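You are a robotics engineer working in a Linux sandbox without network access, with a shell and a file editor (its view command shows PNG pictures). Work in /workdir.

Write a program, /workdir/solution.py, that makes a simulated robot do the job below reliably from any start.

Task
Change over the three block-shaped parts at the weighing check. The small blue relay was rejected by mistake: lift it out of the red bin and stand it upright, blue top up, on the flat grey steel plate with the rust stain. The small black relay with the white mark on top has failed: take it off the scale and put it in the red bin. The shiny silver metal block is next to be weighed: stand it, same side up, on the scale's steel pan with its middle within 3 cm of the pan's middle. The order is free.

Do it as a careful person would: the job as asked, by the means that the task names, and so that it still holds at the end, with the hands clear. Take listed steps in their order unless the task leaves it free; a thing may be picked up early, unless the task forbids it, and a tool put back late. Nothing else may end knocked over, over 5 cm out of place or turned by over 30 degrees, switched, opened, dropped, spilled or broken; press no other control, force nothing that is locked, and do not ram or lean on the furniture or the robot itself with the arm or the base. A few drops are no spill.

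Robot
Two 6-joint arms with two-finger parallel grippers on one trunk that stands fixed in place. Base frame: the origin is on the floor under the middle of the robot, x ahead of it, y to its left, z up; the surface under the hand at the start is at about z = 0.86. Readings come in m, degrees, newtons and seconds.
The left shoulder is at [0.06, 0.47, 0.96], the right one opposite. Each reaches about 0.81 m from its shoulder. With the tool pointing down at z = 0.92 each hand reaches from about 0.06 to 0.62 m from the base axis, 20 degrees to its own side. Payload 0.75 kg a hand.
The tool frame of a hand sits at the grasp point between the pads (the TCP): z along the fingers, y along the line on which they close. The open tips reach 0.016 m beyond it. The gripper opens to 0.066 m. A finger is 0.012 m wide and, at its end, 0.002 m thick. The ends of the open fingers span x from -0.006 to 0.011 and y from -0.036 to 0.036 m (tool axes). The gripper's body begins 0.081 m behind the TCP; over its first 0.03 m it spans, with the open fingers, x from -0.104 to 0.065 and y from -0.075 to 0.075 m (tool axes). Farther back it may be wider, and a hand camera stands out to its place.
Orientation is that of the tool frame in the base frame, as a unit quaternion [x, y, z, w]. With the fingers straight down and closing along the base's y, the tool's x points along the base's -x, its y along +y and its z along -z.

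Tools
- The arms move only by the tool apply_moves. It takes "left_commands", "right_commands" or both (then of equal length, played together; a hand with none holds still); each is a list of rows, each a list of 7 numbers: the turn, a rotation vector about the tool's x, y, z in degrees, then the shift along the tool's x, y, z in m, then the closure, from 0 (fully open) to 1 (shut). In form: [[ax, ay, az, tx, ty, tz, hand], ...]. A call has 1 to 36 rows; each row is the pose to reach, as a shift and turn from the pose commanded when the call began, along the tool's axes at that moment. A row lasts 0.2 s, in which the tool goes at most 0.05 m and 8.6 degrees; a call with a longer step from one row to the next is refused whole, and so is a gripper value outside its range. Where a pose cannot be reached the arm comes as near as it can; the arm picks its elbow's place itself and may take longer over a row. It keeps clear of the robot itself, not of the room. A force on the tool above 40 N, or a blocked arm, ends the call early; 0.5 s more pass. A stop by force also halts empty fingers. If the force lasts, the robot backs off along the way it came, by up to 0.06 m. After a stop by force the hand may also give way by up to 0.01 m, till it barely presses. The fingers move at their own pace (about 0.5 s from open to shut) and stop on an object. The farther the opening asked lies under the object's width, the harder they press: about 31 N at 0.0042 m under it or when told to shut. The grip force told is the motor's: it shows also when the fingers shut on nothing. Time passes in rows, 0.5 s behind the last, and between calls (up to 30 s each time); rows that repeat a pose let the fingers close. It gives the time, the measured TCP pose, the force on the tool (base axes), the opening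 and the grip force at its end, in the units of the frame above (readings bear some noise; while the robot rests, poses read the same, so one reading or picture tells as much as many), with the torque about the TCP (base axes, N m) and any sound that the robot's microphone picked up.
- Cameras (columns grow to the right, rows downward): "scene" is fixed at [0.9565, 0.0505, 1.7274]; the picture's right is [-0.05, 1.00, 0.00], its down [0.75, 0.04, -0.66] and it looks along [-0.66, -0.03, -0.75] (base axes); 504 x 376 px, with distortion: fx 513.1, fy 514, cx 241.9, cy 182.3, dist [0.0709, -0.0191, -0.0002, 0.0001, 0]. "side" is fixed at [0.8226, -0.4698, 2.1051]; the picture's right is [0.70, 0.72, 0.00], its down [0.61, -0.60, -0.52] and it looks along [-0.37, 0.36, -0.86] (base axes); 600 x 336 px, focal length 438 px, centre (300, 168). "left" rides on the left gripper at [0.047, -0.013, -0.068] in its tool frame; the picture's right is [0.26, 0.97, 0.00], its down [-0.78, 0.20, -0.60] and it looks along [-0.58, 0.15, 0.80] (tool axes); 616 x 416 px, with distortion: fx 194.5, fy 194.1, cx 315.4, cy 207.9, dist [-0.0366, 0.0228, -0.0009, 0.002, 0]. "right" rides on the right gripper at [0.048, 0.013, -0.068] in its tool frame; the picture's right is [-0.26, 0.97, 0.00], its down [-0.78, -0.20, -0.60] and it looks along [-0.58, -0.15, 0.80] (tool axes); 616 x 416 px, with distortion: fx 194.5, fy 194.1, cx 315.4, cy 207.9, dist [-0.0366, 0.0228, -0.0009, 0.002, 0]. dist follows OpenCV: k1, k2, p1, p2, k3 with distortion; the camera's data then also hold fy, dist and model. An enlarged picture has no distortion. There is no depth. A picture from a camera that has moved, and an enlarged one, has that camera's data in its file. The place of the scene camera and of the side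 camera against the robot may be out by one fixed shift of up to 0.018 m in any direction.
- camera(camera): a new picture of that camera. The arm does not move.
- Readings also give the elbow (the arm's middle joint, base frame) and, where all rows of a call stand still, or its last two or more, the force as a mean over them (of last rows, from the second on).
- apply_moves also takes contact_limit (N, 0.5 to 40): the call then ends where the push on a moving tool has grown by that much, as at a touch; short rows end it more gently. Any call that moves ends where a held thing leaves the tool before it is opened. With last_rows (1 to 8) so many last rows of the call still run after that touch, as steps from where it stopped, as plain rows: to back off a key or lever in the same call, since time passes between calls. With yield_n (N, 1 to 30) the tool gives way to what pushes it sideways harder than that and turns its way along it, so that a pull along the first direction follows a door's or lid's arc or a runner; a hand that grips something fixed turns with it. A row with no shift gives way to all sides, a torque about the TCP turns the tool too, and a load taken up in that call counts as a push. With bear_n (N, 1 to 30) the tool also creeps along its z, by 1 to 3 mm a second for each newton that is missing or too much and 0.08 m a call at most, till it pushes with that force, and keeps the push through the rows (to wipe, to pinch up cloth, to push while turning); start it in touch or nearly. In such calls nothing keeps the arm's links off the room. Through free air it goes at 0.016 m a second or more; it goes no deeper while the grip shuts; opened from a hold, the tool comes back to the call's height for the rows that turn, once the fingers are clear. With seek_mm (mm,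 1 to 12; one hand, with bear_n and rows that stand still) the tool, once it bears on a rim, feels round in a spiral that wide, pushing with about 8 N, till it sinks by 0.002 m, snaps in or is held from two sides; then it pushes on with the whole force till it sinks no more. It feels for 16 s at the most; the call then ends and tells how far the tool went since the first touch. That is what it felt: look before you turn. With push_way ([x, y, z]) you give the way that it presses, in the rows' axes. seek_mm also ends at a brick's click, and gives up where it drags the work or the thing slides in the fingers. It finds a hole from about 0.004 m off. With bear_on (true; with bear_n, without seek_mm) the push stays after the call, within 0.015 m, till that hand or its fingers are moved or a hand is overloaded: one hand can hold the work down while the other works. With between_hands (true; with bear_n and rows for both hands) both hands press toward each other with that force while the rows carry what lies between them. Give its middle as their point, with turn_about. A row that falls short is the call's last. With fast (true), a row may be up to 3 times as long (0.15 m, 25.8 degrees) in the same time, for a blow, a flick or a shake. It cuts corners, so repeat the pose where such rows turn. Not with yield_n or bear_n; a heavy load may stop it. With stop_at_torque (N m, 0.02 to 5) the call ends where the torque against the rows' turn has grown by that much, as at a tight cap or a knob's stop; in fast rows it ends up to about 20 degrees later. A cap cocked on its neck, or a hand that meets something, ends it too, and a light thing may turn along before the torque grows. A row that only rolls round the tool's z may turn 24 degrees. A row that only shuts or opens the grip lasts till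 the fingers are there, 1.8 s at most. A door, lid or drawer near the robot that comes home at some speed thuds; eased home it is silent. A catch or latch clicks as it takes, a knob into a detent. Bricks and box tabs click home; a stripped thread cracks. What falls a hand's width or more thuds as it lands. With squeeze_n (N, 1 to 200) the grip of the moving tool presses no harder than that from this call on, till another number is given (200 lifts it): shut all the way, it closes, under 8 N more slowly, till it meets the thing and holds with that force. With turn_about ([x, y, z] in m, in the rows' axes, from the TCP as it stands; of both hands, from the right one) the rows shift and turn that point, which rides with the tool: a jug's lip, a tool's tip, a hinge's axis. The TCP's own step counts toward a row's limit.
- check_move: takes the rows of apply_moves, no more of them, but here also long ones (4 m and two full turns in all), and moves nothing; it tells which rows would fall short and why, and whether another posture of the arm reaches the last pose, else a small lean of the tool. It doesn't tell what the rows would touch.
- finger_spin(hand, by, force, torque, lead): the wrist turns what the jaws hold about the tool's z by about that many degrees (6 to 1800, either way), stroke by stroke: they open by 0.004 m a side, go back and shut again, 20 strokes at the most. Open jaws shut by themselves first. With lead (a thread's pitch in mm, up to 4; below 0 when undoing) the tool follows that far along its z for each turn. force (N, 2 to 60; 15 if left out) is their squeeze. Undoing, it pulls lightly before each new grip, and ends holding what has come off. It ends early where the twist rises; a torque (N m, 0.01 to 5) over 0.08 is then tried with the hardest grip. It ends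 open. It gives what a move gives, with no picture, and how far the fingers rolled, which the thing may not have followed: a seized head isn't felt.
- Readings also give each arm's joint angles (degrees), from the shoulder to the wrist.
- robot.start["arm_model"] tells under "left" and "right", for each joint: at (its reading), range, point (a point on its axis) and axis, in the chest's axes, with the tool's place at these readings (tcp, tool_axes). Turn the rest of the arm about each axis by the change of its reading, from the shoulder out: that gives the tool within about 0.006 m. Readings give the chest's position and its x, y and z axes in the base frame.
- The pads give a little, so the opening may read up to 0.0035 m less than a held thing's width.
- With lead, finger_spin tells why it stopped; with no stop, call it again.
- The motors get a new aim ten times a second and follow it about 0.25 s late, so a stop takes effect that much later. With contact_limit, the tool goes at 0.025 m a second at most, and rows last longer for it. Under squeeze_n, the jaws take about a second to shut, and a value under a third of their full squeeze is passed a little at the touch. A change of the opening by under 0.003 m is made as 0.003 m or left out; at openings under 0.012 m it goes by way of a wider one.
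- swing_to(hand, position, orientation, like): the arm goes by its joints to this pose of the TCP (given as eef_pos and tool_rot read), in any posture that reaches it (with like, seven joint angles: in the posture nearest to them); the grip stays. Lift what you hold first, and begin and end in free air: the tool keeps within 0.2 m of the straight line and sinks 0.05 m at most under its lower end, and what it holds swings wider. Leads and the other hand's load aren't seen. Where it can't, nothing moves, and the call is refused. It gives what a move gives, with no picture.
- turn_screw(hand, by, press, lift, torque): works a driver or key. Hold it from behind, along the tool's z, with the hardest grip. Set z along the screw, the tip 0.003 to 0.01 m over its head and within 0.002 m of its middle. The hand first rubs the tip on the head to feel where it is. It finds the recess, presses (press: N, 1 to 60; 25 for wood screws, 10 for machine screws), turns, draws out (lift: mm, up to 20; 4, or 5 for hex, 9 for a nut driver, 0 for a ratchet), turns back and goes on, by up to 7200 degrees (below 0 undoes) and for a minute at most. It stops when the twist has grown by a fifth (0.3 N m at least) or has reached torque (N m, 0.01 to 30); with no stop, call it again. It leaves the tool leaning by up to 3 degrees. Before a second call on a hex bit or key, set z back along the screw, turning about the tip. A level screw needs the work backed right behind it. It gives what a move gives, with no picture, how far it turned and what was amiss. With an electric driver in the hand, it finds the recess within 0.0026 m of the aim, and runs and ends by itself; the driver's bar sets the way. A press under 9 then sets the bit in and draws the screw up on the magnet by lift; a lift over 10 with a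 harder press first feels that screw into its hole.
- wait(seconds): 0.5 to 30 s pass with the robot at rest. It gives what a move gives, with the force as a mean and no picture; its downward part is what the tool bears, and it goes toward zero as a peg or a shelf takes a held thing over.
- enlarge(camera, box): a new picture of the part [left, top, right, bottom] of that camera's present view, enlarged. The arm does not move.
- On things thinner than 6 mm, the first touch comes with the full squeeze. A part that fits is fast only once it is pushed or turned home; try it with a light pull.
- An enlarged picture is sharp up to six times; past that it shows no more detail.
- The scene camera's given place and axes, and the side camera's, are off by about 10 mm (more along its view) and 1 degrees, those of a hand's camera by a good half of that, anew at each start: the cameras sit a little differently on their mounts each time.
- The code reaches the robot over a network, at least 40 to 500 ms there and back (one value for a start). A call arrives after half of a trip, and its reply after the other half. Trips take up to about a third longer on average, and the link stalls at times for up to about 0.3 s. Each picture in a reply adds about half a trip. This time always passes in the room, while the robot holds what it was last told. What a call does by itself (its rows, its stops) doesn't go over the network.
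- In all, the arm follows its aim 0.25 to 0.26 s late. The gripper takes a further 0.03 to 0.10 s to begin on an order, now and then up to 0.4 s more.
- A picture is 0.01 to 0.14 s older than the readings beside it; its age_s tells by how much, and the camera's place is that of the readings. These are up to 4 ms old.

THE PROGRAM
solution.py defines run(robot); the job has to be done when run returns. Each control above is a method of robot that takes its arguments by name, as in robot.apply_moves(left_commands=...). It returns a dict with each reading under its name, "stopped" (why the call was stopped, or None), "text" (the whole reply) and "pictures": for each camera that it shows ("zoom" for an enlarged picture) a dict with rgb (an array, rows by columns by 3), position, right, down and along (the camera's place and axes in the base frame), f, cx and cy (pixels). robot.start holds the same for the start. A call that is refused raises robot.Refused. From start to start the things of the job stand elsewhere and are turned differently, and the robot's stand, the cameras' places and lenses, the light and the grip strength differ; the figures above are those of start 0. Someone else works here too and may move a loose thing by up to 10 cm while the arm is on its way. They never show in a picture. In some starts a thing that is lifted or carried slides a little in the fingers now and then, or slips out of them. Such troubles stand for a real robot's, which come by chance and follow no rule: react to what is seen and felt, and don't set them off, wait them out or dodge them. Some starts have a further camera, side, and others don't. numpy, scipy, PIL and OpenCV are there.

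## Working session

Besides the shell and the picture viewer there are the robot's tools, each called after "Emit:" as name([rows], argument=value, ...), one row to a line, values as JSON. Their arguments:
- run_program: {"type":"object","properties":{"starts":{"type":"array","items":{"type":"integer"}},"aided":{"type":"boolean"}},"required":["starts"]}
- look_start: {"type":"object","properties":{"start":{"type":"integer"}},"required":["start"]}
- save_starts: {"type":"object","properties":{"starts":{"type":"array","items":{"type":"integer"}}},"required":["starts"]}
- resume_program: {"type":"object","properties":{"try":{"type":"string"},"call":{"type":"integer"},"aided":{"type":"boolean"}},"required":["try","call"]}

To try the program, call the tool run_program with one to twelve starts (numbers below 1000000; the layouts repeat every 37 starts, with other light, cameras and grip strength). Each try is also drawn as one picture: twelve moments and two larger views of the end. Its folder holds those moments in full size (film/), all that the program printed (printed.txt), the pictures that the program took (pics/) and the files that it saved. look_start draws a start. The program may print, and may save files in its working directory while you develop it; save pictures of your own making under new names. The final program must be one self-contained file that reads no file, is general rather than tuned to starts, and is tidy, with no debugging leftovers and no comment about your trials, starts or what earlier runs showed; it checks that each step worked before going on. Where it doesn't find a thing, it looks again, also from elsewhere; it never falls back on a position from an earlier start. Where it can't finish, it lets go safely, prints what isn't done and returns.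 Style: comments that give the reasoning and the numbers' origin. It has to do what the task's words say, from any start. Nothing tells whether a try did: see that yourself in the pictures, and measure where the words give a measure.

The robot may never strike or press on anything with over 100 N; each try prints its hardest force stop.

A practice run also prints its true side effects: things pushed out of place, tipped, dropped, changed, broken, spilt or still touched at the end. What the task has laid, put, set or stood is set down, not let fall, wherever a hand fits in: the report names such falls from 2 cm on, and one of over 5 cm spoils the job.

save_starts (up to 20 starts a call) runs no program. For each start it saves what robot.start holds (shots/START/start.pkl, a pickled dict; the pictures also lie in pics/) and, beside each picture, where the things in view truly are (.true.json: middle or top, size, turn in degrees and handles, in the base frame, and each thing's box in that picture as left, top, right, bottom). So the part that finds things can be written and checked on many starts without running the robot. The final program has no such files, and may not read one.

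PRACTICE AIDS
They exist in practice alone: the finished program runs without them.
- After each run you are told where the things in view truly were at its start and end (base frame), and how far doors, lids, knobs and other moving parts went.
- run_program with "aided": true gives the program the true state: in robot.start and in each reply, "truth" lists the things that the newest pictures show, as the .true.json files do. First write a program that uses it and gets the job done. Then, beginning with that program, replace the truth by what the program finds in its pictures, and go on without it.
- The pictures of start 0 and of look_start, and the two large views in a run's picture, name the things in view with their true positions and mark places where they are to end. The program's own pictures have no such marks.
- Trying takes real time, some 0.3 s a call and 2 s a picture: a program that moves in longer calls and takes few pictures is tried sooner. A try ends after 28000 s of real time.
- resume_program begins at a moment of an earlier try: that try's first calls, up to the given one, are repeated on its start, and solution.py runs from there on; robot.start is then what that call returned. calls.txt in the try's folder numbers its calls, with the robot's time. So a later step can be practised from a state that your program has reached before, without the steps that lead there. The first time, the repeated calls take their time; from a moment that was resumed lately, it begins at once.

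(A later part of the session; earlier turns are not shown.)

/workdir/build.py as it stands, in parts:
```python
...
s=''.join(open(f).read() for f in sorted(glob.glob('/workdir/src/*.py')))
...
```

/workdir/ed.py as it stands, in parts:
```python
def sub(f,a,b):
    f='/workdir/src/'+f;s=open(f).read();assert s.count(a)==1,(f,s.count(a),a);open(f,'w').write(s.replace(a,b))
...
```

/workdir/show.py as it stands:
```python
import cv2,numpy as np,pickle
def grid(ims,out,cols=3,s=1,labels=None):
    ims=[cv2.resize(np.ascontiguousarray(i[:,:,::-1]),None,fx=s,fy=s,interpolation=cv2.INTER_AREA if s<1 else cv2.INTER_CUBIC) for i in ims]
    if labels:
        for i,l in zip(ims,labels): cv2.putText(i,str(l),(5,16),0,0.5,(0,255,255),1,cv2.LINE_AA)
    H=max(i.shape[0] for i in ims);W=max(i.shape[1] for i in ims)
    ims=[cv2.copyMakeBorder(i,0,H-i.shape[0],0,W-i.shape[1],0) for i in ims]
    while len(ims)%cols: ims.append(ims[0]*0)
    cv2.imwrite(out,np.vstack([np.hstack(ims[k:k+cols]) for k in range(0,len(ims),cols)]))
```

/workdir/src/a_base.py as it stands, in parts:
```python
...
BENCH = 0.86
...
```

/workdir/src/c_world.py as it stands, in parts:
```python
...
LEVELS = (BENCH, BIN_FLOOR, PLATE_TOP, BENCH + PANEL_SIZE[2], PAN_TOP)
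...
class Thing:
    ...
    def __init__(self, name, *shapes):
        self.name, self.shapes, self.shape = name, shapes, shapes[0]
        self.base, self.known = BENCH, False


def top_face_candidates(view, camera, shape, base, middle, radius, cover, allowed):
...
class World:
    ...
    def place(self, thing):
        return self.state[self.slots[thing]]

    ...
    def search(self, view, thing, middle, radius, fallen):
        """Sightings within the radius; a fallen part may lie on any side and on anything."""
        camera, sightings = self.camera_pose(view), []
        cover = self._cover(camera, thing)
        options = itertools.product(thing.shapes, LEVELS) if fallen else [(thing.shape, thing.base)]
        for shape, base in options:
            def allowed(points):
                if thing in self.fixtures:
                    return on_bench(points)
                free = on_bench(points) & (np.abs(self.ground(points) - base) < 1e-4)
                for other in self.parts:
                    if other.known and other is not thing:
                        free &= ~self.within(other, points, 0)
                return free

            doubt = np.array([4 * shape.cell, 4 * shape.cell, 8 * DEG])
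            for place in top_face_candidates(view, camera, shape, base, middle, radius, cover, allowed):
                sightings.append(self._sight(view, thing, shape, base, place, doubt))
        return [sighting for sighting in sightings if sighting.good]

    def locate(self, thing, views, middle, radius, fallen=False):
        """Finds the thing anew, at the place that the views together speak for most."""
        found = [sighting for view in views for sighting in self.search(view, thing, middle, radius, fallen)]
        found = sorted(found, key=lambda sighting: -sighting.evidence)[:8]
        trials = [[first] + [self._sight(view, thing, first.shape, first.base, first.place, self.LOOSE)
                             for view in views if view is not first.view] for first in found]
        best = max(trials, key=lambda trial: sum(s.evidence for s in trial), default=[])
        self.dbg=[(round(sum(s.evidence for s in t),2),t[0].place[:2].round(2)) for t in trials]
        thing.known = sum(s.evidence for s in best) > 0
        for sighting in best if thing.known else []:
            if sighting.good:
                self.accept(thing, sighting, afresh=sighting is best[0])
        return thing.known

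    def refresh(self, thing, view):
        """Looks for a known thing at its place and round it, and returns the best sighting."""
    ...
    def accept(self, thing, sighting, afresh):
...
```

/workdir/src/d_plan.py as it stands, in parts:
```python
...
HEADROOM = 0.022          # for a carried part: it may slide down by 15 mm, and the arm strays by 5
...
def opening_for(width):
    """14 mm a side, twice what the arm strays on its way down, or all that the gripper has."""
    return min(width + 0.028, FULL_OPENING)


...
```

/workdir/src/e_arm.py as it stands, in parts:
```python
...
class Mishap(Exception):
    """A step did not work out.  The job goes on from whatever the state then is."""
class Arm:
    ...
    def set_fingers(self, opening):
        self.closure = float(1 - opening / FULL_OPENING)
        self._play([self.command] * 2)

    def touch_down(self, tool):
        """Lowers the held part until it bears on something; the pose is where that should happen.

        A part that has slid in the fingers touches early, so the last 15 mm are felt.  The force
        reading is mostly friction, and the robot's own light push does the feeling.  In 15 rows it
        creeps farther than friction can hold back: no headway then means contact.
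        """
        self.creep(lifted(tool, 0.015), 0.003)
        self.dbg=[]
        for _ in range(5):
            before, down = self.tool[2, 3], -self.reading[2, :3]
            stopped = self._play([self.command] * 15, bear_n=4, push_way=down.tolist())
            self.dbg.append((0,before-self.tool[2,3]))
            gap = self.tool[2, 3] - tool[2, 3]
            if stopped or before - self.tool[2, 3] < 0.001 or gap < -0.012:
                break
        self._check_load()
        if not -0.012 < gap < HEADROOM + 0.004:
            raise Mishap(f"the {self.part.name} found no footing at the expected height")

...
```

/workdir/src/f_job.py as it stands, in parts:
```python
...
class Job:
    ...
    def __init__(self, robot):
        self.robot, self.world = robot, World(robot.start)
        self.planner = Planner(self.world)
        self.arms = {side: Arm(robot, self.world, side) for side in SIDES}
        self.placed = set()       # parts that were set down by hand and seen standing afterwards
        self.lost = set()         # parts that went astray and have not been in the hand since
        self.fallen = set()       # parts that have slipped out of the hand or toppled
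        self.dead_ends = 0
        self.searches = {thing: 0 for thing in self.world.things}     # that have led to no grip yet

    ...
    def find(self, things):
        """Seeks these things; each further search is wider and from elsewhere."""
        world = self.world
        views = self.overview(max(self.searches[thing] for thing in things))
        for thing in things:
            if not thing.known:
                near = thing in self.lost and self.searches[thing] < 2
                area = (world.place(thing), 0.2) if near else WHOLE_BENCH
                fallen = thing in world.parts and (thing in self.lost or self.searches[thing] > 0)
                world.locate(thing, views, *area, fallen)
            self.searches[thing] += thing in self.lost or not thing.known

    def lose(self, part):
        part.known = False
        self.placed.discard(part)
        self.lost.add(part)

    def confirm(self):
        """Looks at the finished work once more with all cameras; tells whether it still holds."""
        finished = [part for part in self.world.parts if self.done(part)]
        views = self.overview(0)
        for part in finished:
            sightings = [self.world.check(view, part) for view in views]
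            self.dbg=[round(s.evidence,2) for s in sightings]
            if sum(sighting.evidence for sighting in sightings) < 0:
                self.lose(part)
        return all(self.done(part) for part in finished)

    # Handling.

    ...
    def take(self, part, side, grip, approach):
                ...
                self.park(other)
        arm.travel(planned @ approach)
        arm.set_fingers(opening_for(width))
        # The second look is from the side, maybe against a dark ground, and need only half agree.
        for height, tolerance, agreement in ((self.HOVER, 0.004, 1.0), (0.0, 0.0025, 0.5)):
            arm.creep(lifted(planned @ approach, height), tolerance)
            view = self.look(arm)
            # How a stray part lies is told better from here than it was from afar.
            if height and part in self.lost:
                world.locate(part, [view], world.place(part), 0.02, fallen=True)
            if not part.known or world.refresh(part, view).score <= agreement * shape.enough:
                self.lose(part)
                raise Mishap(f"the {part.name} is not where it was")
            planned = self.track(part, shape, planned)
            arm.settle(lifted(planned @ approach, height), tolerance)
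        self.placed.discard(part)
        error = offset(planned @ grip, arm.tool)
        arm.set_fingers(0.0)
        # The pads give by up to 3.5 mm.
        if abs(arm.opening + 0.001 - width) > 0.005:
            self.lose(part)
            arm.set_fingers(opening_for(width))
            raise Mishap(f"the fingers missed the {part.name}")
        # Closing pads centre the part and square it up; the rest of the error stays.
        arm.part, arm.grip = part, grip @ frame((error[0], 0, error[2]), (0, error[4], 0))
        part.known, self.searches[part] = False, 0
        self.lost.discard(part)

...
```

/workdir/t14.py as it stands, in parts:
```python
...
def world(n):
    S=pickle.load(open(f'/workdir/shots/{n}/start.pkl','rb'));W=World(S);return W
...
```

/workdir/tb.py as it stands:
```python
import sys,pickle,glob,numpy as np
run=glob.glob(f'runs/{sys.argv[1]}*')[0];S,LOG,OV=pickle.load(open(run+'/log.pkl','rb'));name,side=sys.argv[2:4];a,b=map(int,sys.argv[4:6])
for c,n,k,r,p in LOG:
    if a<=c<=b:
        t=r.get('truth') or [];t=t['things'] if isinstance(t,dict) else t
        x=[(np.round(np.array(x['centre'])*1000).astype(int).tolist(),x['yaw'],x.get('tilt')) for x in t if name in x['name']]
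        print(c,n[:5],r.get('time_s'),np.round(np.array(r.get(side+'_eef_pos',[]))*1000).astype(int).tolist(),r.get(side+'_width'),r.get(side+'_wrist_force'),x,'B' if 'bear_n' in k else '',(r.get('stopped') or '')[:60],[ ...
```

```bash
cd /workdir; grep -n "MISHAP\|FIND\|TAKE\|locate" runs/022_start114/trace.txt | cut -c1-170 | head -50; cat runs/022_start114/printed.txt; cat hooks.py | head -70; cat build.py
```

```text
1:  0 FIND ['red bin', 'scale', 'steel plate', 'blue relay', 'black relay', 'silver block']
3:  3  locate red bin True (481,53,-0) z860 [(0.33, (49, 5)), (0.33, (49, 5))]
5:  3  locate scale True (439,-260,0) z860 [(0.54, (43, -26)), (0.1, (36, -40))]
9:  7  locate steel plate True (307,172,-93) z860 [(0.95, (31, 17)), (0.95, (31, 17)), (0.88, (30, 17))]
11:  7  locate blue relay True (454,49,-3) z864 [(0.31, (46, 5)), (0.31, (46, 5)), (0.31, (45, 5)), (0.31, (46, 5)), (0.19, (45, 5))]
13:  7  locate black relay True (377,-248,-48) z910 [(0.3, (38, -25)), (0.29, (38, -25)), (0.29, (38, -25)), (0.18, (39, -25)), (0.16, (37, -24)), (0.15, (37, -24))]
15:  7  locate silver block True (334,-34,15) z860 [(0.17, (34, -3)), (0.17, (34, -3)), (0.17, (33, -3)), (0.02, (65, 56))]
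16:  7 TAKE blue relay left (453,45,-3) z864 w27 tilt10 h33 yaw87 cost[6.7, 106.0, 7.8]
24: 29 MISHAP the blue relay has slipped out
25: 32 FIND ['blue relay']
27: 38  locate blue relay True (380,184,88) z860 LYING [(0.3, (38, 19)), (0.29, (38, 18)), (-0.02, (38, 19)), (-0.07, (39, 18))]
28: 38 TAKE blue relay left (380,184,88) z860 LYING w27 tilt-50 h23 yaw-92 cost[6.0, 16.8, 7.8]
30: 47  locate blue relay True (382,181,86) z860 LYING [(0.1, (38, 18))]
37: 66 TAKE silver block right (335,-33,15) z860 w54 tilt-20 h28 yaw15 cost[18.1, 7.8]
45:105 TAKE black relay right (374,-250,-49) z910 w27 tilt20 h26 yaw131 cost[16.3]
52:125 MISHAP the black relay has slipped out
53:128 FIND ['black relay']
55:135  locate black relay True (428,-52,35) z860 LYING [(0.1, (43, -5)), (0.1, (43, -5))]
56:135 TAKE black relay right (428,-52,35) z860 LYING w46 tilt-20 h25 yaw125 cost[28.0] [20.  0. 20.]
57:143  locate black relay False (428,-51,35) z860 LYING []
58:143 MISHAP the black relay is not where it was
59:143 FIND ['black relay']
61:152  locate black relay True (429,-51,34) z860 LYING [(0.08, (43, -5)), (0.07, (43, -5)), (0.07, (43, -5)), (0.07, (43, -5))]
62:152 TAKE black relay right (429,-51,34) z860 LYING w46 tilt-20 h25 yaw124 cost[27.9] [20.  0. 20.]
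63:160  locate black relay False (429,-51,34) z860 LYING []
64:160 MISHAP the black relay is not where it was
65:160 FIND ['black relay']
67:168  locate black relay True (429,-51,35) z860 LYING [(0.19, (43, -5)), (0.18, (43, -5)), (0.01, (47, -27)), (-0.03, (42, -5))]
68:168 TAKE black relay right (429,-51,35) z860 LYING w46 tilt-20 h25 yaw125 cost[27.9] [20.  0. 20.]
69:176  locate black relay False (429,-51,35) z860 LYING []
70:176 MISHAP the black relay is not where it was
71:176 FIND ['black relay']
73:185  locate black relay True (429,-51,37) z860 LYING [(0.17, (43, -5)), (0.17, (43, -5)), (-0.02, (42, -5)), (-0.15, (47, -26))]
74:185 TAKE black relay right (429,-51,37) z860 LYING w46 tilt-20 h25 yaw127 cost[117.4] [20.  0. 20.]
75:194  locate black relay False (429,-51,37) z860 LYING []
76:194 MISHAP the black relay is not where it was
77:194 FIND ['black relay']
79:202  locate black relay True (429,-51,34) z860 LYING [(0.16, (43, -5)), (-0.08, (41, -5)), (-0.19, (47, -27))]
80:202 TAKE black relay right (429,-51,34) z860 LYING w46 tilt-20 h25 yaw124 cost[27.7] [20.  0. 20.]
81:210  locate black relay False (429,-51,34) z860 LYING []
82:210 MISHAP the black relay is not where it was
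the blue relay has slipped out; trying again
the black relay has slipped out; trying again
the black relay is not where it was; trying again
the black relay is not where it was; trying again
the black relay is not where it was; trying again
the black relay is not where it was; trying again
the black relay is not where it was; trying again
Not done: the black relay is not in its place.


# ---- dev hooks (not part of the final program)
import pickle, time
np.set_printoptions(precision=1,suppress=True,linewidth=200)
LOG=[];OUT=open('trace.txt','w');CALL=[0];TRUTH={}
def tr(*a): print('%3d'%CALL[0],*a,file=OUT,flush=True)
class Spy:
    def __init__(s,r): s.r=r;s.start=r.start;s.t=0;s.Refused=r.Refused
    def __getattr__(s,n):
        f=getattr(s.r,n)
        def g(**k):
            r=f(**k);CALL[0]+=1;s.last=r
            if r.get('stopped'): tr('STOPPED',r['stopped'],'|',r['text'][:300].replace('\n',' '))
            if 'sound' in r['text'].lower() or 'heard' in r['text'].lower(): tr('SOUND',[l for l in r['text'].split('\n') if 'sound' in l.lower() or 'heard' in l.lower()])
            LOG.append((CALL[0],n,k,{a:b for a,b in r.items() if a!='pictures'},{a:{c:(cv2.imencode('.png',d)[1] if c=='rgb' else d) for c,d in b.items()} for a,b in (r.get('pictures') or {}).items()}))
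            return r
        return g
def hook(cls,name,after=None,before=None):
    f=getattr(cls,name)
    def g(s,*a,**k):
        if before: before(s,*a,**k)
        r=f(s,*a,**k)
        if after: after(s,r,*a,**k)
        return r
    setattr(cls,name,g)
def pl(W,th): p=W.place(th);return '(%.0f,%.0f,%.0f) z%.0f%s'%(p[0]*1000,p[1]*1000,wrap(p[2])/DEG,th.base*1000,'' if th.shape.upright else ' LYING')
OVER=[]
def draw(view,shape,pose,col):
    if not hasattr(view,'im'): view.im=(view.rgb*255).astype('uint8');view.call=CALL[0];OVER.append([CALL[0],view.im])
    try:
        for u in Outline(view,shape,pose,[]).pixels: cv2.circle(view.im,tuple(np.round(u*16).astype(int)),11,col,-1,cv2.LINE_AA,4)
    except Exception: pass
hook(World,'accept',lambda W,r,th,s,afresh:(draw(s.view,s.shape,s.fit.pose,(0,255,0)),afresh and tr('  afresh',th.name,s.view.camera,'%.2f'%s.score,pl(W,th))))
LAST={}
hook(World,'check',lambda W,s,v,th:(LAST.__setitem__(th,s),s.good or draw(v,s.shape,s.fit.pose,(255,0,255))))
def _rf(W,r,th,v):
    s=LAST[th];r=r.good
    if th in W.parts or (not r and s.weight>0.8): tr('  refresh',th.name,v.camera,r,'m%.2f c%.2f s%.2f'%(s.fit.match,s.colour,s.fit.share),pl(W,th))
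hook(World,'refresh',_rf)
hook(World,'locate',lambda W,r,th,*a,**k:tr(' locate',th.name,r,pl(W,th),[(float(e),tuple((p*100).astype(int).tolist())) for e,p in sorted(W.dbg,key=lambda a:-a[0])]))
hook(World,'find_mount',lambda W,r,side,*a:tr(' mount',side,r,W.state[W.slots[side]][:3]*1000))
TOPS=[]
def _tp(W,r,view):
    TOPS.append((CALL[0],view.camera,np.linalg.inv(W.camera_pose(view))@W.pose(W.block),r));pickle.dump(TOPS,open('tops.pkl','wb'));tr('TOP?',r,W.dbg)
hook(World,'shows_top',_tp)
hook(Job,'take',None,lambda J,p,side,g,ap:tr('TAKE',p.name,side,pl(J.world,p),'w%.0f tilt%.0f h%.0f yaw%.0f cost%s'%(grip_width(p.shape,g)*1000,np.arcsin(g[2,0])/DEG,g[2,3]*1000,attitude(J.world.links[side],J.world.pose(p)@g)[5]/DEG,J.dbg),*([offset(g,ap)[3:]/DEG] if np.abs(g-ap).max()>1e-6 else [])))
hook(Planner,'release',lambda P,d,side,p,g,t:tr('DELIVER',p.name,side,d and ((d.stand[:3,3]*1000).round(),round(attitude(P.world.links[side],d.pose@g)[5]/DEG),round(d.rest,1))))
hook(Job,'find',None,lambda J,w:tr('FIND',[t.name for t in w]))
hook(Job,'confirm',lambda J,r:tr('CONFIRM',r,getattr(J,'dbg',None)))
def _st(A,r,tool,tol):
    e=offset(A.tool,within_reach(A.link,tool));n=CALL[0]-A.c0
    if n>3 or (tol<0.0045 and np.linalg.norm(e[:3])>0.0045): tr('   settle n%d'%n,A.tool[:3,:3]@e[:3]*1000,e[3:]/DEG,'lag',(A.command-A.reading)[:3,3]*1000)
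hook(Arm,'settle',_st,lambda A,*a:setattr(A,'c0',CALL[0]))
hook(Arm,'set_fingers',lambda A,r,o:o==0 and tr('  fingers %.0f -> %.1f'%(o*1000,A.opening*1000),A.robot.last.get(A.side+'_grasp_force')))
hook(Arm,'touch_down',lambda A,r,t:tr('  touch',[round(float(b)*1000,1) for a,b in A.dbg],'dz %.1f'%((A.tool[2,3]-t[2,3])*1000),'Fz',[l[3].get(A.side+'_wrist_force',[0]*3)[2] for l in LOG[-len(A.dbg)-1:]]))
_init=Mishap.__init__
Mishap.__init__=lambda s,m:(tr('MISHAP',m),_init(s,m))[1]
def run(robot):
    t0=time.process_time();J=Job(Spy(robot))
    try: J.work()
    finally:
        W=J.world;tr('END cpu %.0f'%(time.process_time()-t0),'sim',[l[3]['time_s'] for l in LOG if 'time_s' in l[3]][-1],*[t.name[:5]+pl(W,t) for t in W.things])
        tr('offsets',*[W.state[W.slots[s,'joints']]/DEG for s in SIDES])
        pickle.dump((robot.start,LOG,[(c,cv2.imencode('.jpg',i,[1,92])[1]) for c,i in OVER]),open('log.pkl','wb'))
import glob,sys,re
s=''.join(open(f).read() for f in sorted(glob.glob('/workdir/src/*.py')))
if len(sys.argv)>1 and sys.argv[1]=='final':
    s=''.join(l for l in s.splitlines(True) if 'self.dbg' not in l)
else:
    s+=open('/workdir/hooks.py').read()
    for f in sys.argv[1:]: s+=open(f).read()
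compile(s,'solution.py','exec');open('/workdir/solution.py','w').write(s);print(len(s.splitlines()),'lines')
```

```bash
cd /workdir; cat ov.py; python3 ov.py 022_start114 143; python3 tb.py 022_start114 relay right 140 144 | cut -c1-220; cat rp.py
```

```text
import sys,pickle,cv2,numpy as np,glob
from show import grid
# ov.py RUN call call ... [c = crop round the fingers]
run=glob.glob(f'runs/{sys.argv[1]}*')[0];S,LOG,OV=pickle.load(open(run+'/log.pkl','rb'))
crop='c' in sys.argv;calls=[int(a) for a in sys.argv[2:] if a.isdigit()];ims=[];lab=[]
for c in calls:
    got=[cv2.imdecode(j,1) for k,j in OV if k==c] or [cv2.imdecode(p['rgb'],1) for l in LOG if l[0]==c for p in l[4].values()]
    for im in got:
        if crop and im.shape[1]==616: im=cv2.resize(im[10:270,170:470],None,fx=1.4,fy=1.4,interpolation=cv2.INTER_CUBIC)
        ims.append(im);lab.append(c)
grid(ims,'v/a.png',min(len(ims),4 if crop else 3),1 if crop or len(ims)<3 else 0.85,lab)
140 apply 213.8 [431, -48, 1012] 0.0659 [2.9, 2.9, 7.3] [([300, 174, 893], -105.0, 0), ([426, -48, 874], -55.0, 91)]   
141 apply 215.2 [431, -50, 977] 0.0659 [3.8, 3.2, 6.5] [([300, 174, 893], -105.0, 0), ([426, -48, 874], -55.0, 91)]   
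142 apply 216.2 [429, -49, 959] 0.0659 [4.2, 4.3, 6.9] [([300, 174, 893], -105.0, 0), ([426, -48, 874], -55.0, 91)]   
143 camer None [] None None [([300, 174, 893], -105.0, 0), ([426, -48, 874], -55.0, 91)]   
144 apply 218.0 [428, -49, 995] 0.0659 [-2.0, -0.7, -9.4] [([300, 174, 893], -105.0, 0), ([426, -48, 874], -55.0, 91)]   
import sys,pickle,glob,cv2,os,numpy as np
# replays a logged run through the run's own program (or the current one); extra code may hook in
def load(name,current=False):
    run=os.path.abspath(glob.glob(f'/workdir/runs/{name}*')[0]);S,LOG,OV=pickle.load(open(run+'/log.pkl','rb'))
    os.makedirs('/tmp/rp%d'%os.getpid(),exist_ok=True);os.chdir('/tmp/rp%d'%os.getpid())
    G={};exec(open('/workdir/solution.py' if current else run+'/solution.py').read(),G)
    class End(BaseException): pass
    class Fake:
        start=S;i=0;stop=10**9
        class Refused(Exception): pass
        def __getattr__(s,n):
            def g(**k):
                if s.i>=min(len(LOG),s.stop): raise End
                c,m,kk,r,p=LOG[s.i];s.i+=1;assert m==n,(c,m,n)
                return dict(r,pictures={a:{c:(cv2.imdecode(d,1) if c=='rgb' else d) for c,d in b.items()} for a,b in p.items()})
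            return g
    return G,Fake(),End,LOG
```

View /workdir/v/a.png

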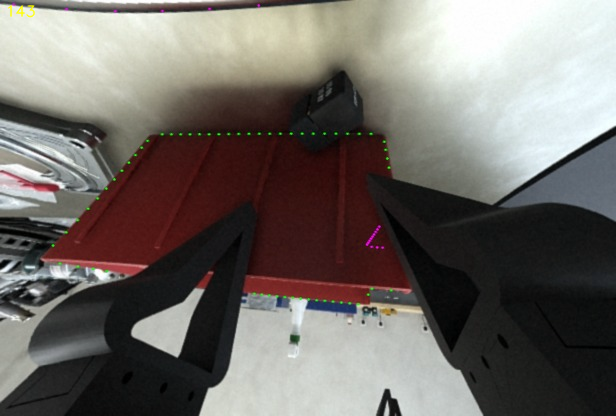

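```bash
cd /workdir; cat ed.py; cat cfg.py inj.py; cat sm.py; cp -r src src_v3
cat > e10.py <<'E'
from ed import *
sub('c_world','''        self.base, self.known = BENCH, False
''','''        self.base, self.known = BENCH, False
        self.ruled_out = None               # an attitude that the fingers have shown to be wrong
''')
sub('c_world','''        options = itertools.product(thing.shapes, LEVELS) if fallen else [(thing.shape, thing.base)]
''','''        shapes = [shape for shape in thing.shapes if shape is not thing.ruled_out]
        options = itertools.product(shapes, LEVELS) if fallen else [(thing.shape, thing.base)]
''')
sub('c_world','''        thing.known = sum(s.evidence for s in best) > 0
        for sighting in best if thing.known else []:
            if sighting.good:
                self.accept(thing, sighting, afresh=sighting is best[0])
        return thing.known
''','''        seen = sum(s.evidence for s in best) > 0
        for sighting in best:
            if seen and sighting.good:
                self.accept(thing, sighting, afresh=sighting is best[0])
        return seen
''')
sub('f_job','''        self.fallen = set()       # parts that have slipped out of the hand or toppled
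''','''        self.glimpsed = set()     # those of them that were found again, but only from afar
        self.fallen = set()       # parts that have slipped out of the hand or toppled
''')
sub('f_job','''                world.locate(thing, views, *area, fallen)
''','''                if world.locate(thing, views, *area, fallen) and fallen:
                    self.glimpsed.add(thing)
''')
sub('f_job','''            if height and part in self.lost:
                world.locate(part, [view], world.place(part), 0.02, fallen=True)
            if not part.known or world.refresh(part, view).score <= agreement * shape.enough:
''','''            if part in self.glimpsed:
                self.glimpsed.discard(part)
                world.locate(part, [view], world.place(part), 0.02, fallen=True)
            if world.refresh(part, view).score <= agreement * shape.enough:
''')
sub('f_job','''            self.lose(part)
            arm.set_fingers(opening_for(width))
            raise Mishap(f"the fingers missed the {part.name}")
''','''            # If they stopped on another width, a part that has fallen lies otherwise than it seemed.
            part.ruled_out = shape if part in self.fallen and arm.opening > 0.02 else None
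            self.lose(part)
            arm.set_fingers(opening_for(width))
            raise Mishap(f"the fingers missed the {part.name}")
''')
sub('f_job','''        part.known, self.searches[part] = False, 0
''','''        part.known, part.ruled_out, self.searches[part] = False, None, 0
''')
sub('e_arm','''        if not -0.012 < gap < HEADROOM + 0.004:
''','''        # The fingers reach 35 mm down a part, so it cannot have slid farther than that.
        if not -0.012 < gap < 0.035:
''')
E
python3 e10.py && python3 build.py
```

```text
def sub(f,a,b):
    f='/workdir/src/'+f;s=open(f).read();assert s.count(a)==1,(f,s.count(a),a);open(f,'w').write(s.replace(a,b))
def between(f,a,b,new):
    f='/workdir/src/'+f;s=open(f).read();assert s.count(a)==1,(f,s.count(a),a);i=s.index(a);j=s.index(b,i) if b else len(s);open(f,'w').write(s[:i]+new+s[j:])
WHO=dict(blue=1,black=1);TILT=25

# ---- dev: let a part fall on its way, once for each relay or for the block
INJ=dict(WHO)
_low=Planner.low_way
def _lw(P,side,part,grip,a,b):
    way=_low(P,side,part,grip,a,b);key=part.name.split()[0]
    if INJ.get(key):
        INJ[key]-=1;PEND[:]=[way]
    return way
Planner.low_way=_lw
PEND=[]
_fol=Arm.follow
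def _f(A,tools,stride):
    if PEND and tools is PEND[0]:
        PEND.clear();rng=np.random.default_rng(int(abs(A.reading[0,3])*1e4)+CALL[0]);k=max(1,int(len(tools)*rng.uniform(0.15,0.9)))
        _fol(A,tools[:k],stride)
        t=lifted(A.tool,rng.uniform(0.015,0.04))@frame(turn=(0,rng.choice([-1,1])*rng.uniform(TILT*.5,TILT)*DEG,0))
        a=A.link.angles(t)
        if a[4]*np.cos(a[3])<14*DEG: t=lifted(A.tool,0.03)
        A.go(t,0.01);tr('DROP',A.part.name,(A.tool[:3,3]*1000).round())
        A.set_fingers(FULL_OPENING);p,A.part=A.part,None;A.rise(A.tool[2,3]+0.03);A.set_fingers(0);A.part=p
        A._check_load()
    _fol(A,tools,stride)
Arm.follow=_f
import sys,glob,re,pickle,numpy as np
# short summary of dev runs
for run in sorted(sum([glob.glob(f'runs/{a}*') for a in sys.argv[1:]],[])):
    T=open(run+'/trace.txt').read().split('\n')
    takes=[l.split()[2][:3]+l.split()[4][0] for l in T if ' TAKE ' in l]
    end=[l for l in T if ' END ' in l];print('==',run[5:],' '.join(takes),end[0][:22] if end else 'NO END')
    for l in T:
        m=re.search(r'refresh .* (True|False) m([\d.]+) c([\d.]+)',l)
        if any(k in l for k in('MISHAP','settle','STOPPED','SOUND','DROP','CONFIRM False')) or (m and (float(m[2])<0.55 or float(m[3])<0.5)): print('  ',l[:130])
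        m=re.search(r'touch (\[.*?\]) dz (\S+)',l)
        if m and (abs(float(m[2]))>4 or m[1].count(',')>1): print('  ',l[:130])Traceback (most recent call last):
  File "/workdir/e10.py", line 2, in <module>
    sub('c_world','''        self.base, self.known = BENCH, False
    ~~~^^^^^^^^^^^^^^^^^^^^^^^^^^^^^^^^^^^^^^^^^^^^^^^^^^^^^^^^^^
    ''','''        self.base, self.known = BENCH, False
    ^^^^^^^^^^^^^^^^^^^^^^^^^^^^^^^^^^^^^^^^^^^^^^^^^^^
            self.ruled_out = None               # an attitude that the fingers have shown to be wrong
            ^^^^^^^^^^^^^^^^^^^^^^^^^^^^^^^^^^^^^^^^^^^^^^^^^^^^^^^^^^^^^^^^^^^^^^^^^^^^^^^^^^^^^^^^^
    ''')
    ^^^^
  File "/workdir/ed.py", line 2, in sub
    f='/workdir/src/'+f;s=open(f).read();assert s.count(a)==1,(f,s.count(a),a);open(f,'w').write(s.replace(a,b))
                          ~~~~^^^
FileNotFoundError: [Errno 2] No such file or directory: '/workdir/src/c_world'
```

```bash
cd /workdir; sed -i "s/sub('c_world'/sub('c_world.py'/; s/sub('f_job'/sub('f_job.py'/; s/sub('e_arm'/sub('e_arm.py'/" e10.py
cat >> e10.py <<'E'
sub('f_job.py','''                if world.locate(thing, views, *area, fallen) and fallen:
                    self.glimpsed.add(thing)
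''','''                if not world.locate(thing, views, *area, fallen):
                    thing.ruled_out = None
                elif fallen:
                    self.glimpsed.add(thing)
''')
E
python3 e10.py && echo "WHO=dict(silver=1);TILT=40" > cfg.py && python3 build.py cfg.py inj.py
```

```text
1790 lines
```

Emit:
run_program(starts=[123,118,114,121], aided=true)

```text
start 123: the program ran to its end; ended at 217 s after 139 calls; force stops 0; side effects: billet block tipped; billet block on the floor; billet block was dropped, not set down; picture: runs/024_start123/film.png
truly, at the start (base frame, m): skirted relay middle [0.5, 0.2, 0.887], turned -90.0 degrees; bare steel backing plate middle [0.343, 0.414, 0.865], turned -24.0 degrees; skirted relay middle [0.368, -0.035, 0.933], turned -81.0 degrees; red reject bin middle [0.54, 0.2, 0.922], turned -90.0 degrees; billet alloy block middle [0.377, 0.274, 0.883], turned 164.0 degrees; parts scale pan top [0.495, -0.11, 0.91], turned -180.0 degrees; scale tare key middle [0.315, -0.22, 0.894], slid to -0.0 (shut 0.0, open 0.002); scale power key middle [0.315, -0.17, 0.894], slid to -0.0 (shut 0.0, open 0.002)
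truly, at the end (base frame, m): skirted relay middle [0.344, 0.409, 0.893], turned -90.0 degrees; bare steel backing plate middle [0.343, 0.414, 0.865], turned -24.0 degrees; skirted relay middle [0.512, 0.209, 0.887], turned 0.0 degrees; red reject bin middle [0.54, 0.2, 0.922], turned -90.0 degrees; parts scale pan top [0.495, -0.11, 0.91], turned -180.0 degrees; scale power key middle [0.315, -0.17, 0.894], slid to -0.0 (shut 0.0, open 0.002); scale tare key middle [0.315, -0.22, 0.894], slid to -0.0 (shut 0.0, open 0.002); parts scale middle [0.46, -0.11, 0.885], turned -180.0 degrees
truly, parts that move: scale tare key slides from 0 (shut) to 2 (open) mm: -0 at the start, -0 to -0 on the way, -0 at the end; scale power key slides from 0 (shut) to 2 (open) mm: -0 at the start, -0 to -0 on the way, -0 at the end
the silver block has slipped out; trying again
Not done: the silver block is not in its place.

start 118: the program ran to its end; ended at 310 s after 208 calls; force stops 0; side effects: billet block tipped; picture: runs/024_start118/film.png
truly, at the start (base frame, m): skirted relay middle [0.45, 0.15, 0.887], turned -90.0 degrees; bare steel backing plate middle [0.284, 0.314, 0.865], turned 6.0 degrees; skirted relay middle [0.326, -0.169, 0.933], turned -133.0 degrees; red reject bin middle [0.49, 0.15, 0.922], turned -90.0 degrees; billet alloy block middle [0.31, 0.112, 0.883], turned -18.0 degrees; parts scale pan top [0.445, -0.16, 0.91], turned -180.0 degrees; scale tare key middle [0.265, -0.27, 0.894], slid to -0.0 (shut 0.0, open 0.002); scale power key middle [0.265, -0.22, 0.894], slid to -0.0 (shut 0.0, open 0.002); parts scale middle [0.41, -0.16, 0.885], turned -180.0 degrees
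truly, at the end (base frame, m): skirted relay middle [0.286, 0.315, 0.893], turned -119.0 degrees; bare steel backing plate middle [0.284, 0.314, 0.865], turned 6.0 degrees; skirted relay middle [0.466, 0.169, 0.887], turned -92.0 degrees; red reject bin middle [0.498, 0.164, 0.922], turned -95.0 degrees; billet alloy block middle [0.436, -0.163, 0.933], turned -2.0 degrees; parts scale pan top [0.445, -0.16, 0.91], turned -180.0 degrees; scale power key middle [0.265, -0.22, 0.894], slid to -0.0 (shut 0.0, open 0.002); scale tare key middle [0.265, -0.27, 0.894], slid to -0.0 (shut 0.0, open 0.002); parts scale middle [0.41, -0.16, 0.885], turned -180.0 degrees; intake tube middle [0.716, -0.281, 0.911], turned -90.0 degrees
truly, parts that move: scale tare key slides from 0 (shut) to 2 (open) mm: -0 at the start, -0 to -0 on the way, -0 at the end; scale power key slides from 0 (shut) to 2 (open) mm: -0 at the start, -0 to -0 on the way, -0 at the end; degreaser spray bottle trigger turns from 0 (shut) to 20 (open) degrees: -0 at the start, -0 to -0 on the way, -0 at the end
the black relay is not where it was; trying again
the silver block has slipped out; trying again
The silver block has fallen once. Its top and underside look alike, so it may now be upside down.

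start 114: the program crashed; ended at 420 s after 275 calls; force stops 0; side effects: billet block tipped; billet block was dropped, not set down; billet alloy block was let fall 5 cm into its place; picture: runs/024_start114/film.png
truly, at the start (base frame, m): skirted relay middle [0.45, 0.05, 0.887], turned -90.0 degrees; bare steel backing plate middle [0.302, 0.173, 0.865], turned 86.0 degrees; skirted relay middle [0.373, -0.246, 0.933], turned -49.0 degrees; red reject bin middle [0.49, 0.05, 0.922], turned -90.0 degrees; billet alloy block middle [0.33, -0.029, 0.883], turned -164.0 degrees; parts scale pan top [0.445, -0.26, 0.91], turned 180.0 degrees; wire brush middle [0.3, 0.55, 0.88], turned -90.0 degrees; degreaser spray bottle trigger middle [0.535, 0.657, 1.085], turned to -0.0 degrees (shut 0.0, open 20.0); scale power key middle [0.265, -0.32, 0.894], slid to -0.0 (shut 0.0, open 0.002); degreaser spray bottle middle [0.535, 0.62, 0.995], turned -90.0 degrees; parts scale middle [0.41, -0.26, 0.885], turned 180.0 degrees; scale tare key middle [0.265, -0.37, 0.894], slid to -0.0 (shut 0.0, open 0.002); sponge middle [0.535, 0.46, 0.876]
truly, at the end (base frame, m): skirted relay middle [0.303, 0.172, 0.893], turned 179.0 degrees; bare steel backing plate middle [0.302, 0.173, 0.865], turned 86.0 degrees; skirted relay middle [0.458, 0.044, 0.887], turned -180.0 degrees; red reject bin middle [0.49, 0.05, 0.922], turned -90.0 degrees; billet alloy block middle [0.447, -0.256, 0.933], turned 59.0 degrees; parts scale pan top [0.445, -0.26, 0.91], turned 180.0 degrees; parts scale middle [0.41, -0.26, 0.885], turned 180.0 degrees; scale power key middle [0.265, -0.32, 0.894], slid to -0.0 (shut 0.0, open 0.002); scale tare key middle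 [0.265, -0.37, 0.894], slid to -0.0 (shut 0.0, open 0.002); wire brush middle [0.3, 0.55, 0.88], turned -90.0 degrees; intake tube middle [0.716, -0.382, 0.911], turned -90.0 degrees; degreaser spray bottle trigger middle [0.535, 0.657, 1.085], turned to -0.0 degrees (shut 0.0, open 20.0); degreaser spray bottle middle [0.535, 0.62, 0.995], turned -90.0 degrees; sponge middle [0.535, 0.46, 0.876]; hose clamp middle [0.787, -0.167, 0.866], turned -90.0 degrees; hose clamp middle [0.793, -0.162, 0.879], turned -90.0 degrees
truly, parts that move: degreaser spray bottle trigger turns from 0 (shut) to 20 (open) degrees: -0 at the start, -0 to -0 on the way, -0 at the end; scale power key slides from 0 (shut) to 2 (open) mm: -0 at the start, -0 to -0 on the way, -0 at the end; scale tare key slides from 0 (shut) to 2 (open) mm: -0 at the start, -0 to -0 on the way, -0 at the end
the silver block has slipped out; trying again
the silver block is not as planned for; trying again
the silver block is not standing where it was set down; trying again
Traceback (most recent call last):
  File "solution.py", line 1761, in run
    try: J.work()
         ~~~~~~^^
  File "solution.py", line 1691, in work
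    if self.step():
       ~~~~~~~~~^^
  File "solution.py", line 1654, in step
    self.deliver(arm)
    ~~~~~~~~~~~~^^^^^
  File "solution.py", line 1579, in deliver
    self.inspect(arm, view, part)
    ~~~~~~~~~~~~^^^^^^^^^^^^^^^^^
  File "solution.py", line 1599, in inspect
    if world.shows_top(arm.close_up(view, carry(world.pose(part), part.shape.top))):
       ~~~~~~~~~~~~~~~^^^^^^^^^^^^^^^^^^^^^^^^^^^^^^^^^^^^^^^^^^^^^^^^^^^^^^^^^^^^^
  File "solution.py", line 1723, in g
    r=f(s,*a,**k)
  File "solution.py", line 795, in shows_top
    shade = np.mean([sample(view.channels["light"], view.pixels(carry(pose, lines + k * ways[near]))[0])
                     ~~~~~~^^^^^^^^^^^^^^^^^^^^^^^^^^^^^^^^^^^^^^^^^^^^^^^^^^^^^^^^^^^^^^^^^^^^^^^^^^^^^
  File "solution.py", line 211, in sample
    return cv2.remap(image, pixels[..., 0], pixels[..., 1], cv2.INTER_LINEAR,
           ~~~~~~~~~^^^^^^^^^^^^^^^^^^^^^^^^^^^^^^^^^^^^^^^^^^^^^^^^^^^^^^^^^
cv2.error: OpenCV(4.12.0) /io/opencv/modules/imgproc/src/imgwarp.cpp:1703: error: (-215:Assertion failed) !_map1.empty() in function 'remap'

start 121: the program ran to its end; ended at 882 s after 613 calls; force stops 0; side effects: billet block tipped; picture: runs/024_start121/film.png
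truly, at the start (base frame, m): skirted relay middle [0.45, 0.15, 0.887], turned -90.0 degrees; bare steel backing plate middle [0.325, 0.29, 0.865], turned 2.0 degrees; skirted relay middle [0.409, -0.169, 0.933], turned -37.0 degrees; red reject bin middle [0.49, 0.15, 0.922], turned -90.0 degrees; billet alloy block middle [0.264, 0.113, 0.883], turned -75.0 degrees; parts scale pan top [0.445, -0.16, 0.91], turned -180.0 degrees; scale tare key middle [0.265, -0.27, 0.894], slid to -0.0 (shut 0.0, open 0.002); scale power key middle [0.265, -0.22, 0.894], slid to -0.0 (shut 0.0, open 0.002); parts scale middle [0.41, -0.16, 0.885], turned -180.0 degrees
truly, at the end (base frame, m): skirted relay middle [0.323, 0.293, 0.893], turned -90.0 degrees; bare steel backing plate middle [0.325, 0.29, 0.865], turned 2.0 degrees; skirted relay middle [0.462, 0.14, 0.887], turned 0.0 degrees; red reject bin middle [0.49, 0.15, 0.922], turned -90.0 degrees; billet alloy block middle [0.445, -0.164, 0.937], turned 164.0 degrees; parts scale pan top [0.445, -0.16, 0.91], turned -180.0 degrees; scale power key middle [0.265, -0.22, 0.894], slid to -0.0 (shut 0.0, open 0.002); parts scale middle [0.41, -0.16, 0.885], turned -180.0 degrees; scale tare key middle [0.265, -0.27, 0.894], slid to -0.0 (shut 0.0, open 0.002)
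truly, parts that move: scale tare key slides from 0 (shut) to 2 (open) mm: -0 at the start, -0 to -0 on the way, -0 at the end; scale power key slides from 0 (shut) to 2 (open) mm: -0 at the start, -0 to -0 on the way, -0 at the end; degreaser spray bottle trigger turns from 0 (shut) to 20 (open) degrees: -0 at the start, -0 to -0 on the way, -0 at the end
the black relay is not as planned for; trying again
the silver block has slipped out; trying again
the silver block is not as planned for; trying again
the fingers missed the silver block; trying again
the silver block is not as planned for; trying again
The silver block has fallen once. Its top and underside look alike, so it may now be upside down.
the silver block is not as planned for; trying again
the silver block is not as planned for; trying again
the silver block is not as planned for; trying again
the silver block is not as planned for; trying again
the silver block is not as planned for; trying again
the silver block is not as planned for; trying again
the silver block is not as planned for; trying again
the silver block is not as planned for; trying again
```

```bash
cd /workdir; echo 114; awk '/DROP/{f=1} f' runs/024_start114/trace.txt | grep -v afresh | cut -c1-150 | head -50; echo 121; awk '/DROP/{f=1} f' runs/024_start121/trace.txt | grep -v afresh | cut -c1-150 | head -90
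```

```text
114
 64 DROP silver block [ 428. -224. 1026.]
 67   fingers 0 -> 0.0 18.0
 67 MISHAP the silver block has slipped out
 70 FIND ['silver block']
 76  locate silver block True (505,-246,-5) z910 [(0.04, (50, -25)), (0.02, (51, -25)), (0.02, (51, -25)), (0.01, (49, -24)), (-0.14, (54, -3)), (-0.1
 76 TAKE silver block right (505,-246,-5) z910 w42 tilt0 h27 yaw85 cost[10.4, 3.1]
 83  locate silver block True (501,-251,-4) z910 LYING [(0.26, (50, -25)), (0.21, (50, -25))]
 83   refresh silver block right True m0.67 c0.97 s1.00 (501,-251,-4) z910 LYING
 83 MISHAP the silver block is not as planned for
 83 TAKE black relay right (374,-248,-49) z910 w27 tilt0 h27 yaw41 cost[10.4, 10.2]
 89   refresh black relay right True m0.90 c1.00 s1.00 (374,-248,-49) z910
 93   refresh black relay right True m0.88 c1.00 s0.94 (374,-248,-49) z910
 94   fingers 0 -> 26.9 24.7
 94 DELIVER black relay right (array([291.,   0., 860.]), 30, np.float64(10.6))
103   touch [16.1, 0.0] dz -0.7 Fz [6.2, 15.3, 12.3]
107   refresh black relay right True m0.89 c1.00 s1.00 (290,2,-60) z860
107 TAKE black relay left (290,2,-60) z860 w27 tilt10 h33 yaw-150 cost[6.1, 17.0]
119   refresh black relay left True m0.92 c1.00 s1.00 (290,4,-60) z860
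123   refresh black relay left True m0.77 c1.00 s0.91 (290,4,-60) z860
125   fingers 0 -> 26.9 24.7
125 DELIVER black relay left (array([460.,  49., 864.]), 90, np.float64(1.2))
138   touch [16.3, 0.0] dz -1.1 Fz [5.9, 10.7, 11.2]
142   refresh black relay left True m0.90 c1.00 s1.00 (461,47,-180) z864
142 TAKE silver block right (502,-250,-4) z910 LYING w44 tilt0 h31 yaw86 cost[7.0]
152   refresh silver block right True m0.70 c1.00 s1.00 (502,-250,-5) z910 LYING
156   refresh silver block right True m0.60 c0.95 s0.91 (502,-250,-4) z910 LYING
158   fingers 0 -> 45.8 24.9
158 DELIVER silver block right (array([292., -30., 860.]), 150, np.float64(7.1))
171   touch [19.0, -0.0] dz -3.8 Fz [4.2, 13.1, 9.2]
175   refresh silver block right True m0.68 c1.00 s1.00 (291,-30,60) z860 LYING
175 TAKE silver block right (291,-30,60) z860 LYING w44 tilt40 h29 yaw150 cost[3.5]
184   refresh silver block right True m0.58 c0.99 s1.00 (290,-29,59) z860 LYING
189   refresh silver block right True m0.63 c0.85 s0.84 (288,-28,58) z860 LYING
191   fingers 0 -> 45.8 24.6
191 DELIVER silver block right (array([ 445., -262.,  910.]), 75, np.float64(0.3))
201   touch [10.8, 0.1] dz 3.7 Fz [2.2, 6.9, 6.8]
205   refresh silver block right True m0.50 c0.50 s1.00 (457,-235,73) z910
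205 MISHAP the silver block is not standing where it was set down
205 FIND ['silver block']
213  locate silver block False (457,-235,73) z910 [(-0.11, (54, -4)), (-0.16, (65, -15)), (-0.17, (64, -16)), (-0.19, (28, -15)), (-0.22, (43, -43)), 
213 FIND ['silver block']
219  locate silver block True (448,-255,-14) z910 LYING [(0.06, (45, -25)), (0.06, (45, -26)), (0.04, (44, -25)), (0.03, (45, -25)), (-0.15, (60, -12)
219 TAKE silver block right (448,-255,-14) z910 LYING w44 tilt40 h29 yaw76 cost[3.8]
226  locate silver block True (447,-254,-16) z910 LYING [(0.27, (45, -25)), (0.23, (45, -25)), (0.22, (45, -25)), (0.19, (45, -25)), (0.17, (45, -25))
226   refresh silver block right True m0.71 c0.99 s1.00 (447,-254,-16) z910 LYING
230   refresh silver block right True m0.69 c1.00 s0.88 (448,-254,-16) z910 LYING
231   fingers 0 -> 45.8 24.8
231 DELIVER silver block right (array([ 445., -263.,  910.]), 75, np.float64(0.4))
240   touch [18.1, 0.3] dz -2.9 Fz [4.4, 6.3, 8.1]
244   refresh silver block right True m0.56 c1.00 s0.88 (440,-269,-15) z910
121
 75 DROP silver block [ 341.  -15. 1000.]
 78   fingers 0 -> 0.0 22.9
 78 MISHAP the silver block has slipped out
 81 FIND ['silver block']
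 89  locate silver block True (282,34,13) z860 LYING [(0.18, (28, 3)), (0.18, (28, 3)), (0.18, (28, 3)), (0.18, (28, 3)), (0.07, (28, 4)), (0.06, (28,
 89 TAKE black relay right (378,-116,-35) z910 w27 tilt-30 h28 yaw55 cost[7.8, 10.8]
 96   refresh black relay right True m0.82 c1.00 s1.00 (378,-116,-36) z910
100   refresh black relay right True m0.70 c1.00 s1.00 (378,-117,-45) z910
102   fingers 0 -> 27.5 33.1
102 DELIVER black relay right (array([259., 150., 860.]), 60, np.float64(5.5))
111   touch [15.3, -0.0] dz -0.8 Fz [2.8, 8.2, 9.0]
115   refresh black relay right True m0.88 c1.00 s1.00 (259,148,-28) z860
115 TAKE black relay left (259,148,-28) z860 w27 tilt0 h27 yaw-118 cost[1.5, 7.5]
126   refresh black relay left True m0.93 c1.00 s1.00 (259,148,-27) z860
131   refresh black relay left True m0.78 c1.00 s0.94 (259,148,-27) z860
132   fingers 0 -> 26.9 33.3
132 DELIVER black relay left (array([451., 139., 864.]), -90, np.float64(0.3))
142   touch [16.4, -0.0] dz -1.5 Fz [4.5, 16.2, 13.6]
146   refresh black relay left True m0.90 c1.00 s1.00 (453,140,2) z864
146 TAKE silver block right (283,32,13) z860 LYING w44 tilt-10 h31 yaw103 cost[7.5]
157  locate silver block True (284,41,15) z860 [(0.22, (28, 5)), (0.14, (28, 4))]
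157   refresh silver block right True m0.70 c0.99 s1.00 (284,41,13) z860
157 MISHAP the silver block is not as planned for
157 TAKE silver block right (284,41,13) z860 w42 tilt-20 h28 yaw103 cost[0.7]
165   refresh silver block right True m0.65 c1.00 s1.00 (283,42,12) z860
169   refresh silver block right False m0.39 c1.00 s0.95 (283,43,12) z860
170   fingers 0 -> 41.0 32.5
170 DELIVER silver block right (array([ 438., -161.,  910.]), 75, np.float64(0.0))
182   touch [14.4, 0.1] dz -0.2 Fz [3.9, 14.2, 16.2]
186   refresh silver block right True m0.72 c1.00 s1.00 (443,-160,-15) z910
187 TOP? False [1.6 1.9 1.9]
187 TAKE silver block right (443,-160,-15) z910 LYING w54 tilt40 h24 yaw165 cost[7.4]
194   refresh silver block right True m0.84 c0.96 s1.00 (442,-173,-13) z910 LYING
199   refresh silver block right True m0.71 c1.00 s0.84 (442,-172,-14) z910 LYING
201   fingers 0 -> 45.4 33.2
202 MISHAP the fingers missed the silver block
202 FIND ['silver block']
213  locate silver block True (442,-172,-13) z910 LYING [(0.2, (44, -17)), (0.19, (44, -17)), (-0.02, (43, -17)), (-0.03, (45, -17)), (-0.11, (48, -17
213 TAKE silver block right (442,-172,-13) z910 LYING w44 tilt0 h31 yaw-13 cost[6.9]
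219  locate silver block True (448,-172,-14) z910 [(0.18, (45, -17)), (0.16, (44, -17)), (0.16, (44, -17))]
219   refresh silver block right True m0.59 c0.96 s1.00 (448,-173,-14) z910
219 MISHAP the silver block is not as planned for
219 TAKE silver block right (448,-173,-14) z910 w42 tilt0 h27 yaw76 cost[0.0]
226   refresh silver block right True m0.70 c0.99 s1.00 (444,-165,-13) z910
231   refresh silver block right True m0.44 c0.92 s0.90 (444,-165,-14) z910
232   fingers 0 -> 41.0 32.9
232 DELIVER silver block right (array([ 439., -161.,  910.]), 75, np.float64(0.0))
241   touch [17.1, 0.0] dz -2.0 Fz [4.1, 15.0, 9.2]
245   refresh silver block right True m0.69 c0.99 s1.00 (440,-161,-16) z910
246 TOP? True [4.5 5.5 6.9]
254 CONFIRM False [np.float64(0.01), np.float64(-0.01), np.float64(-0.01), np.float64(-0.05)]
254 FIND ['silver block']
260  locate silver block True (439,-166,-15) z910 LYING [(0.22, (44, -17)), (0.22, (44, -17)), (0.04, (44, -16)), (-0.07, (43, -17)), (-0.09, (42, -15
260 TAKE silver block right (439,-166,-15) z910 LYING w44 tilt0 h31 yaw-15 cost[6.9]
266  locate silver block True (444,-169,-16) z910 [(0.18, (44, -17)), (0.18, (44, -16)), (0.16, (44, -16))]
266   refresh silver block right True m0.59 c0.96 s1.00 (444,-169,-16) z910
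266 MISHAP the silver block is not as planned for
266 TAKE silver block right (444,-169,-16) z910 w42 tilt0 h27 yaw74 cost[0.0]
273   refresh silver block right True m0.69 c1.00 s1.00 (440,-161,-15) z910
278   refresh silver block right True m0.44 c0.89 s0.92 (440,-161,-16) z910
279   fingers 0 -> 41.0 32.9
279 DELIVER silver block right (array([ 439., -161.,  910.]), 75, np.float64(0.0))
287   touch [20.2, 0.1] dz -1.5 Fz [3.7, 16.7, 17.1]
291   refresh silver block right True m0.68 c0.98 s1.00 (439,-161,-16) z910
299 CONFIRM False [np.float64(0.01), np.float64(0.01), np.float64(-0.01), np.float64(-0.05)]
299 FIND ['silver block']
305  locate silver block True (437,-166,-15) z910 LYING [(0.24, (44, -17)), (0.23, (44, -17)), (0.04, (44, -17)), (-0.09, (56, 0)), (-0.12, (57, 0)), 
305 TAKE silver block right (437,-166,-15) z910 LYING w44 tilt0 h31 yaw-15 cost[6.9]
311  locate silver block True (443,-168,-15) z910 [(0.17, (44, -17)), (0.14, (44, -16))]
311   refresh silver block right True m0.57 c0.97 s1.00 (443,-169,-15) z910
311 MISHAP the silver block is not as planned for
311 TAKE silver block right (443,-169,-15) z910 w42 tilt0 h27 yaw75 cost[0.0]
318   refresh silver block right True m0.72 c0.98 s1.00 (439,-161,-14) z910
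323   refresh silver block right True m0.44 c0.91 s0.92 (439,-160,-16) z910
324   fingers 0 -> 41.0 33.4
324 DELIVER silver block right (array([ 438., -161.,  910.]), 75, np.float64(0.0))
331   touch [18.2, 0.0] dz -0.8 Fz [2.6, 9.3, 7.8]
335   refresh silver block right True m0.70 c0.99 s1.00 (440,-161,-16) z910
343 CONFIRM False [np.float64(0.02), np.float64(-0.01), np.float64(-0.0), np.float64(-0.06)]
343 FIND ['silver block']
349  locate silver block True (438,-166,-16) z910 LYING [(0.22, (44, -17)), (0.22, (44, -17)), (0.01, (44, -16)), (-0.03, (44, -17)), (-0.1, (57, 0)),
349 TAKE silver block right (438,-166,-16) z910 LYING w44 tilt0 h31 yaw-16 cost[6.9]
355  locate silver block True (444,-168,-16) z910 [(0.18, (44, -17)), (0.17, (44, -16)), (0.16, (44, -16))]
355   refresh silver block right True m0.60 c0.96 s1.00 (444,-169,-16) z910
355 MISHAP the silver block is not as planned for
355 TAKE silver block right (444,-169,-16) z910 w42 tilt0 h27 yaw74 cost[0.0]
362   refresh silver block right True m0.71 c0.99 s1.00 (440,-161,-15) z910
367   refresh silver block right True m0.44 c0.87 s0.92 (440,-160,-17) z910
368   fingers 0 -> 41.0 33.1
368 DELIVER silver block right (array([ 439., -161.,  910.]), 75, np.float64(0.0))
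```

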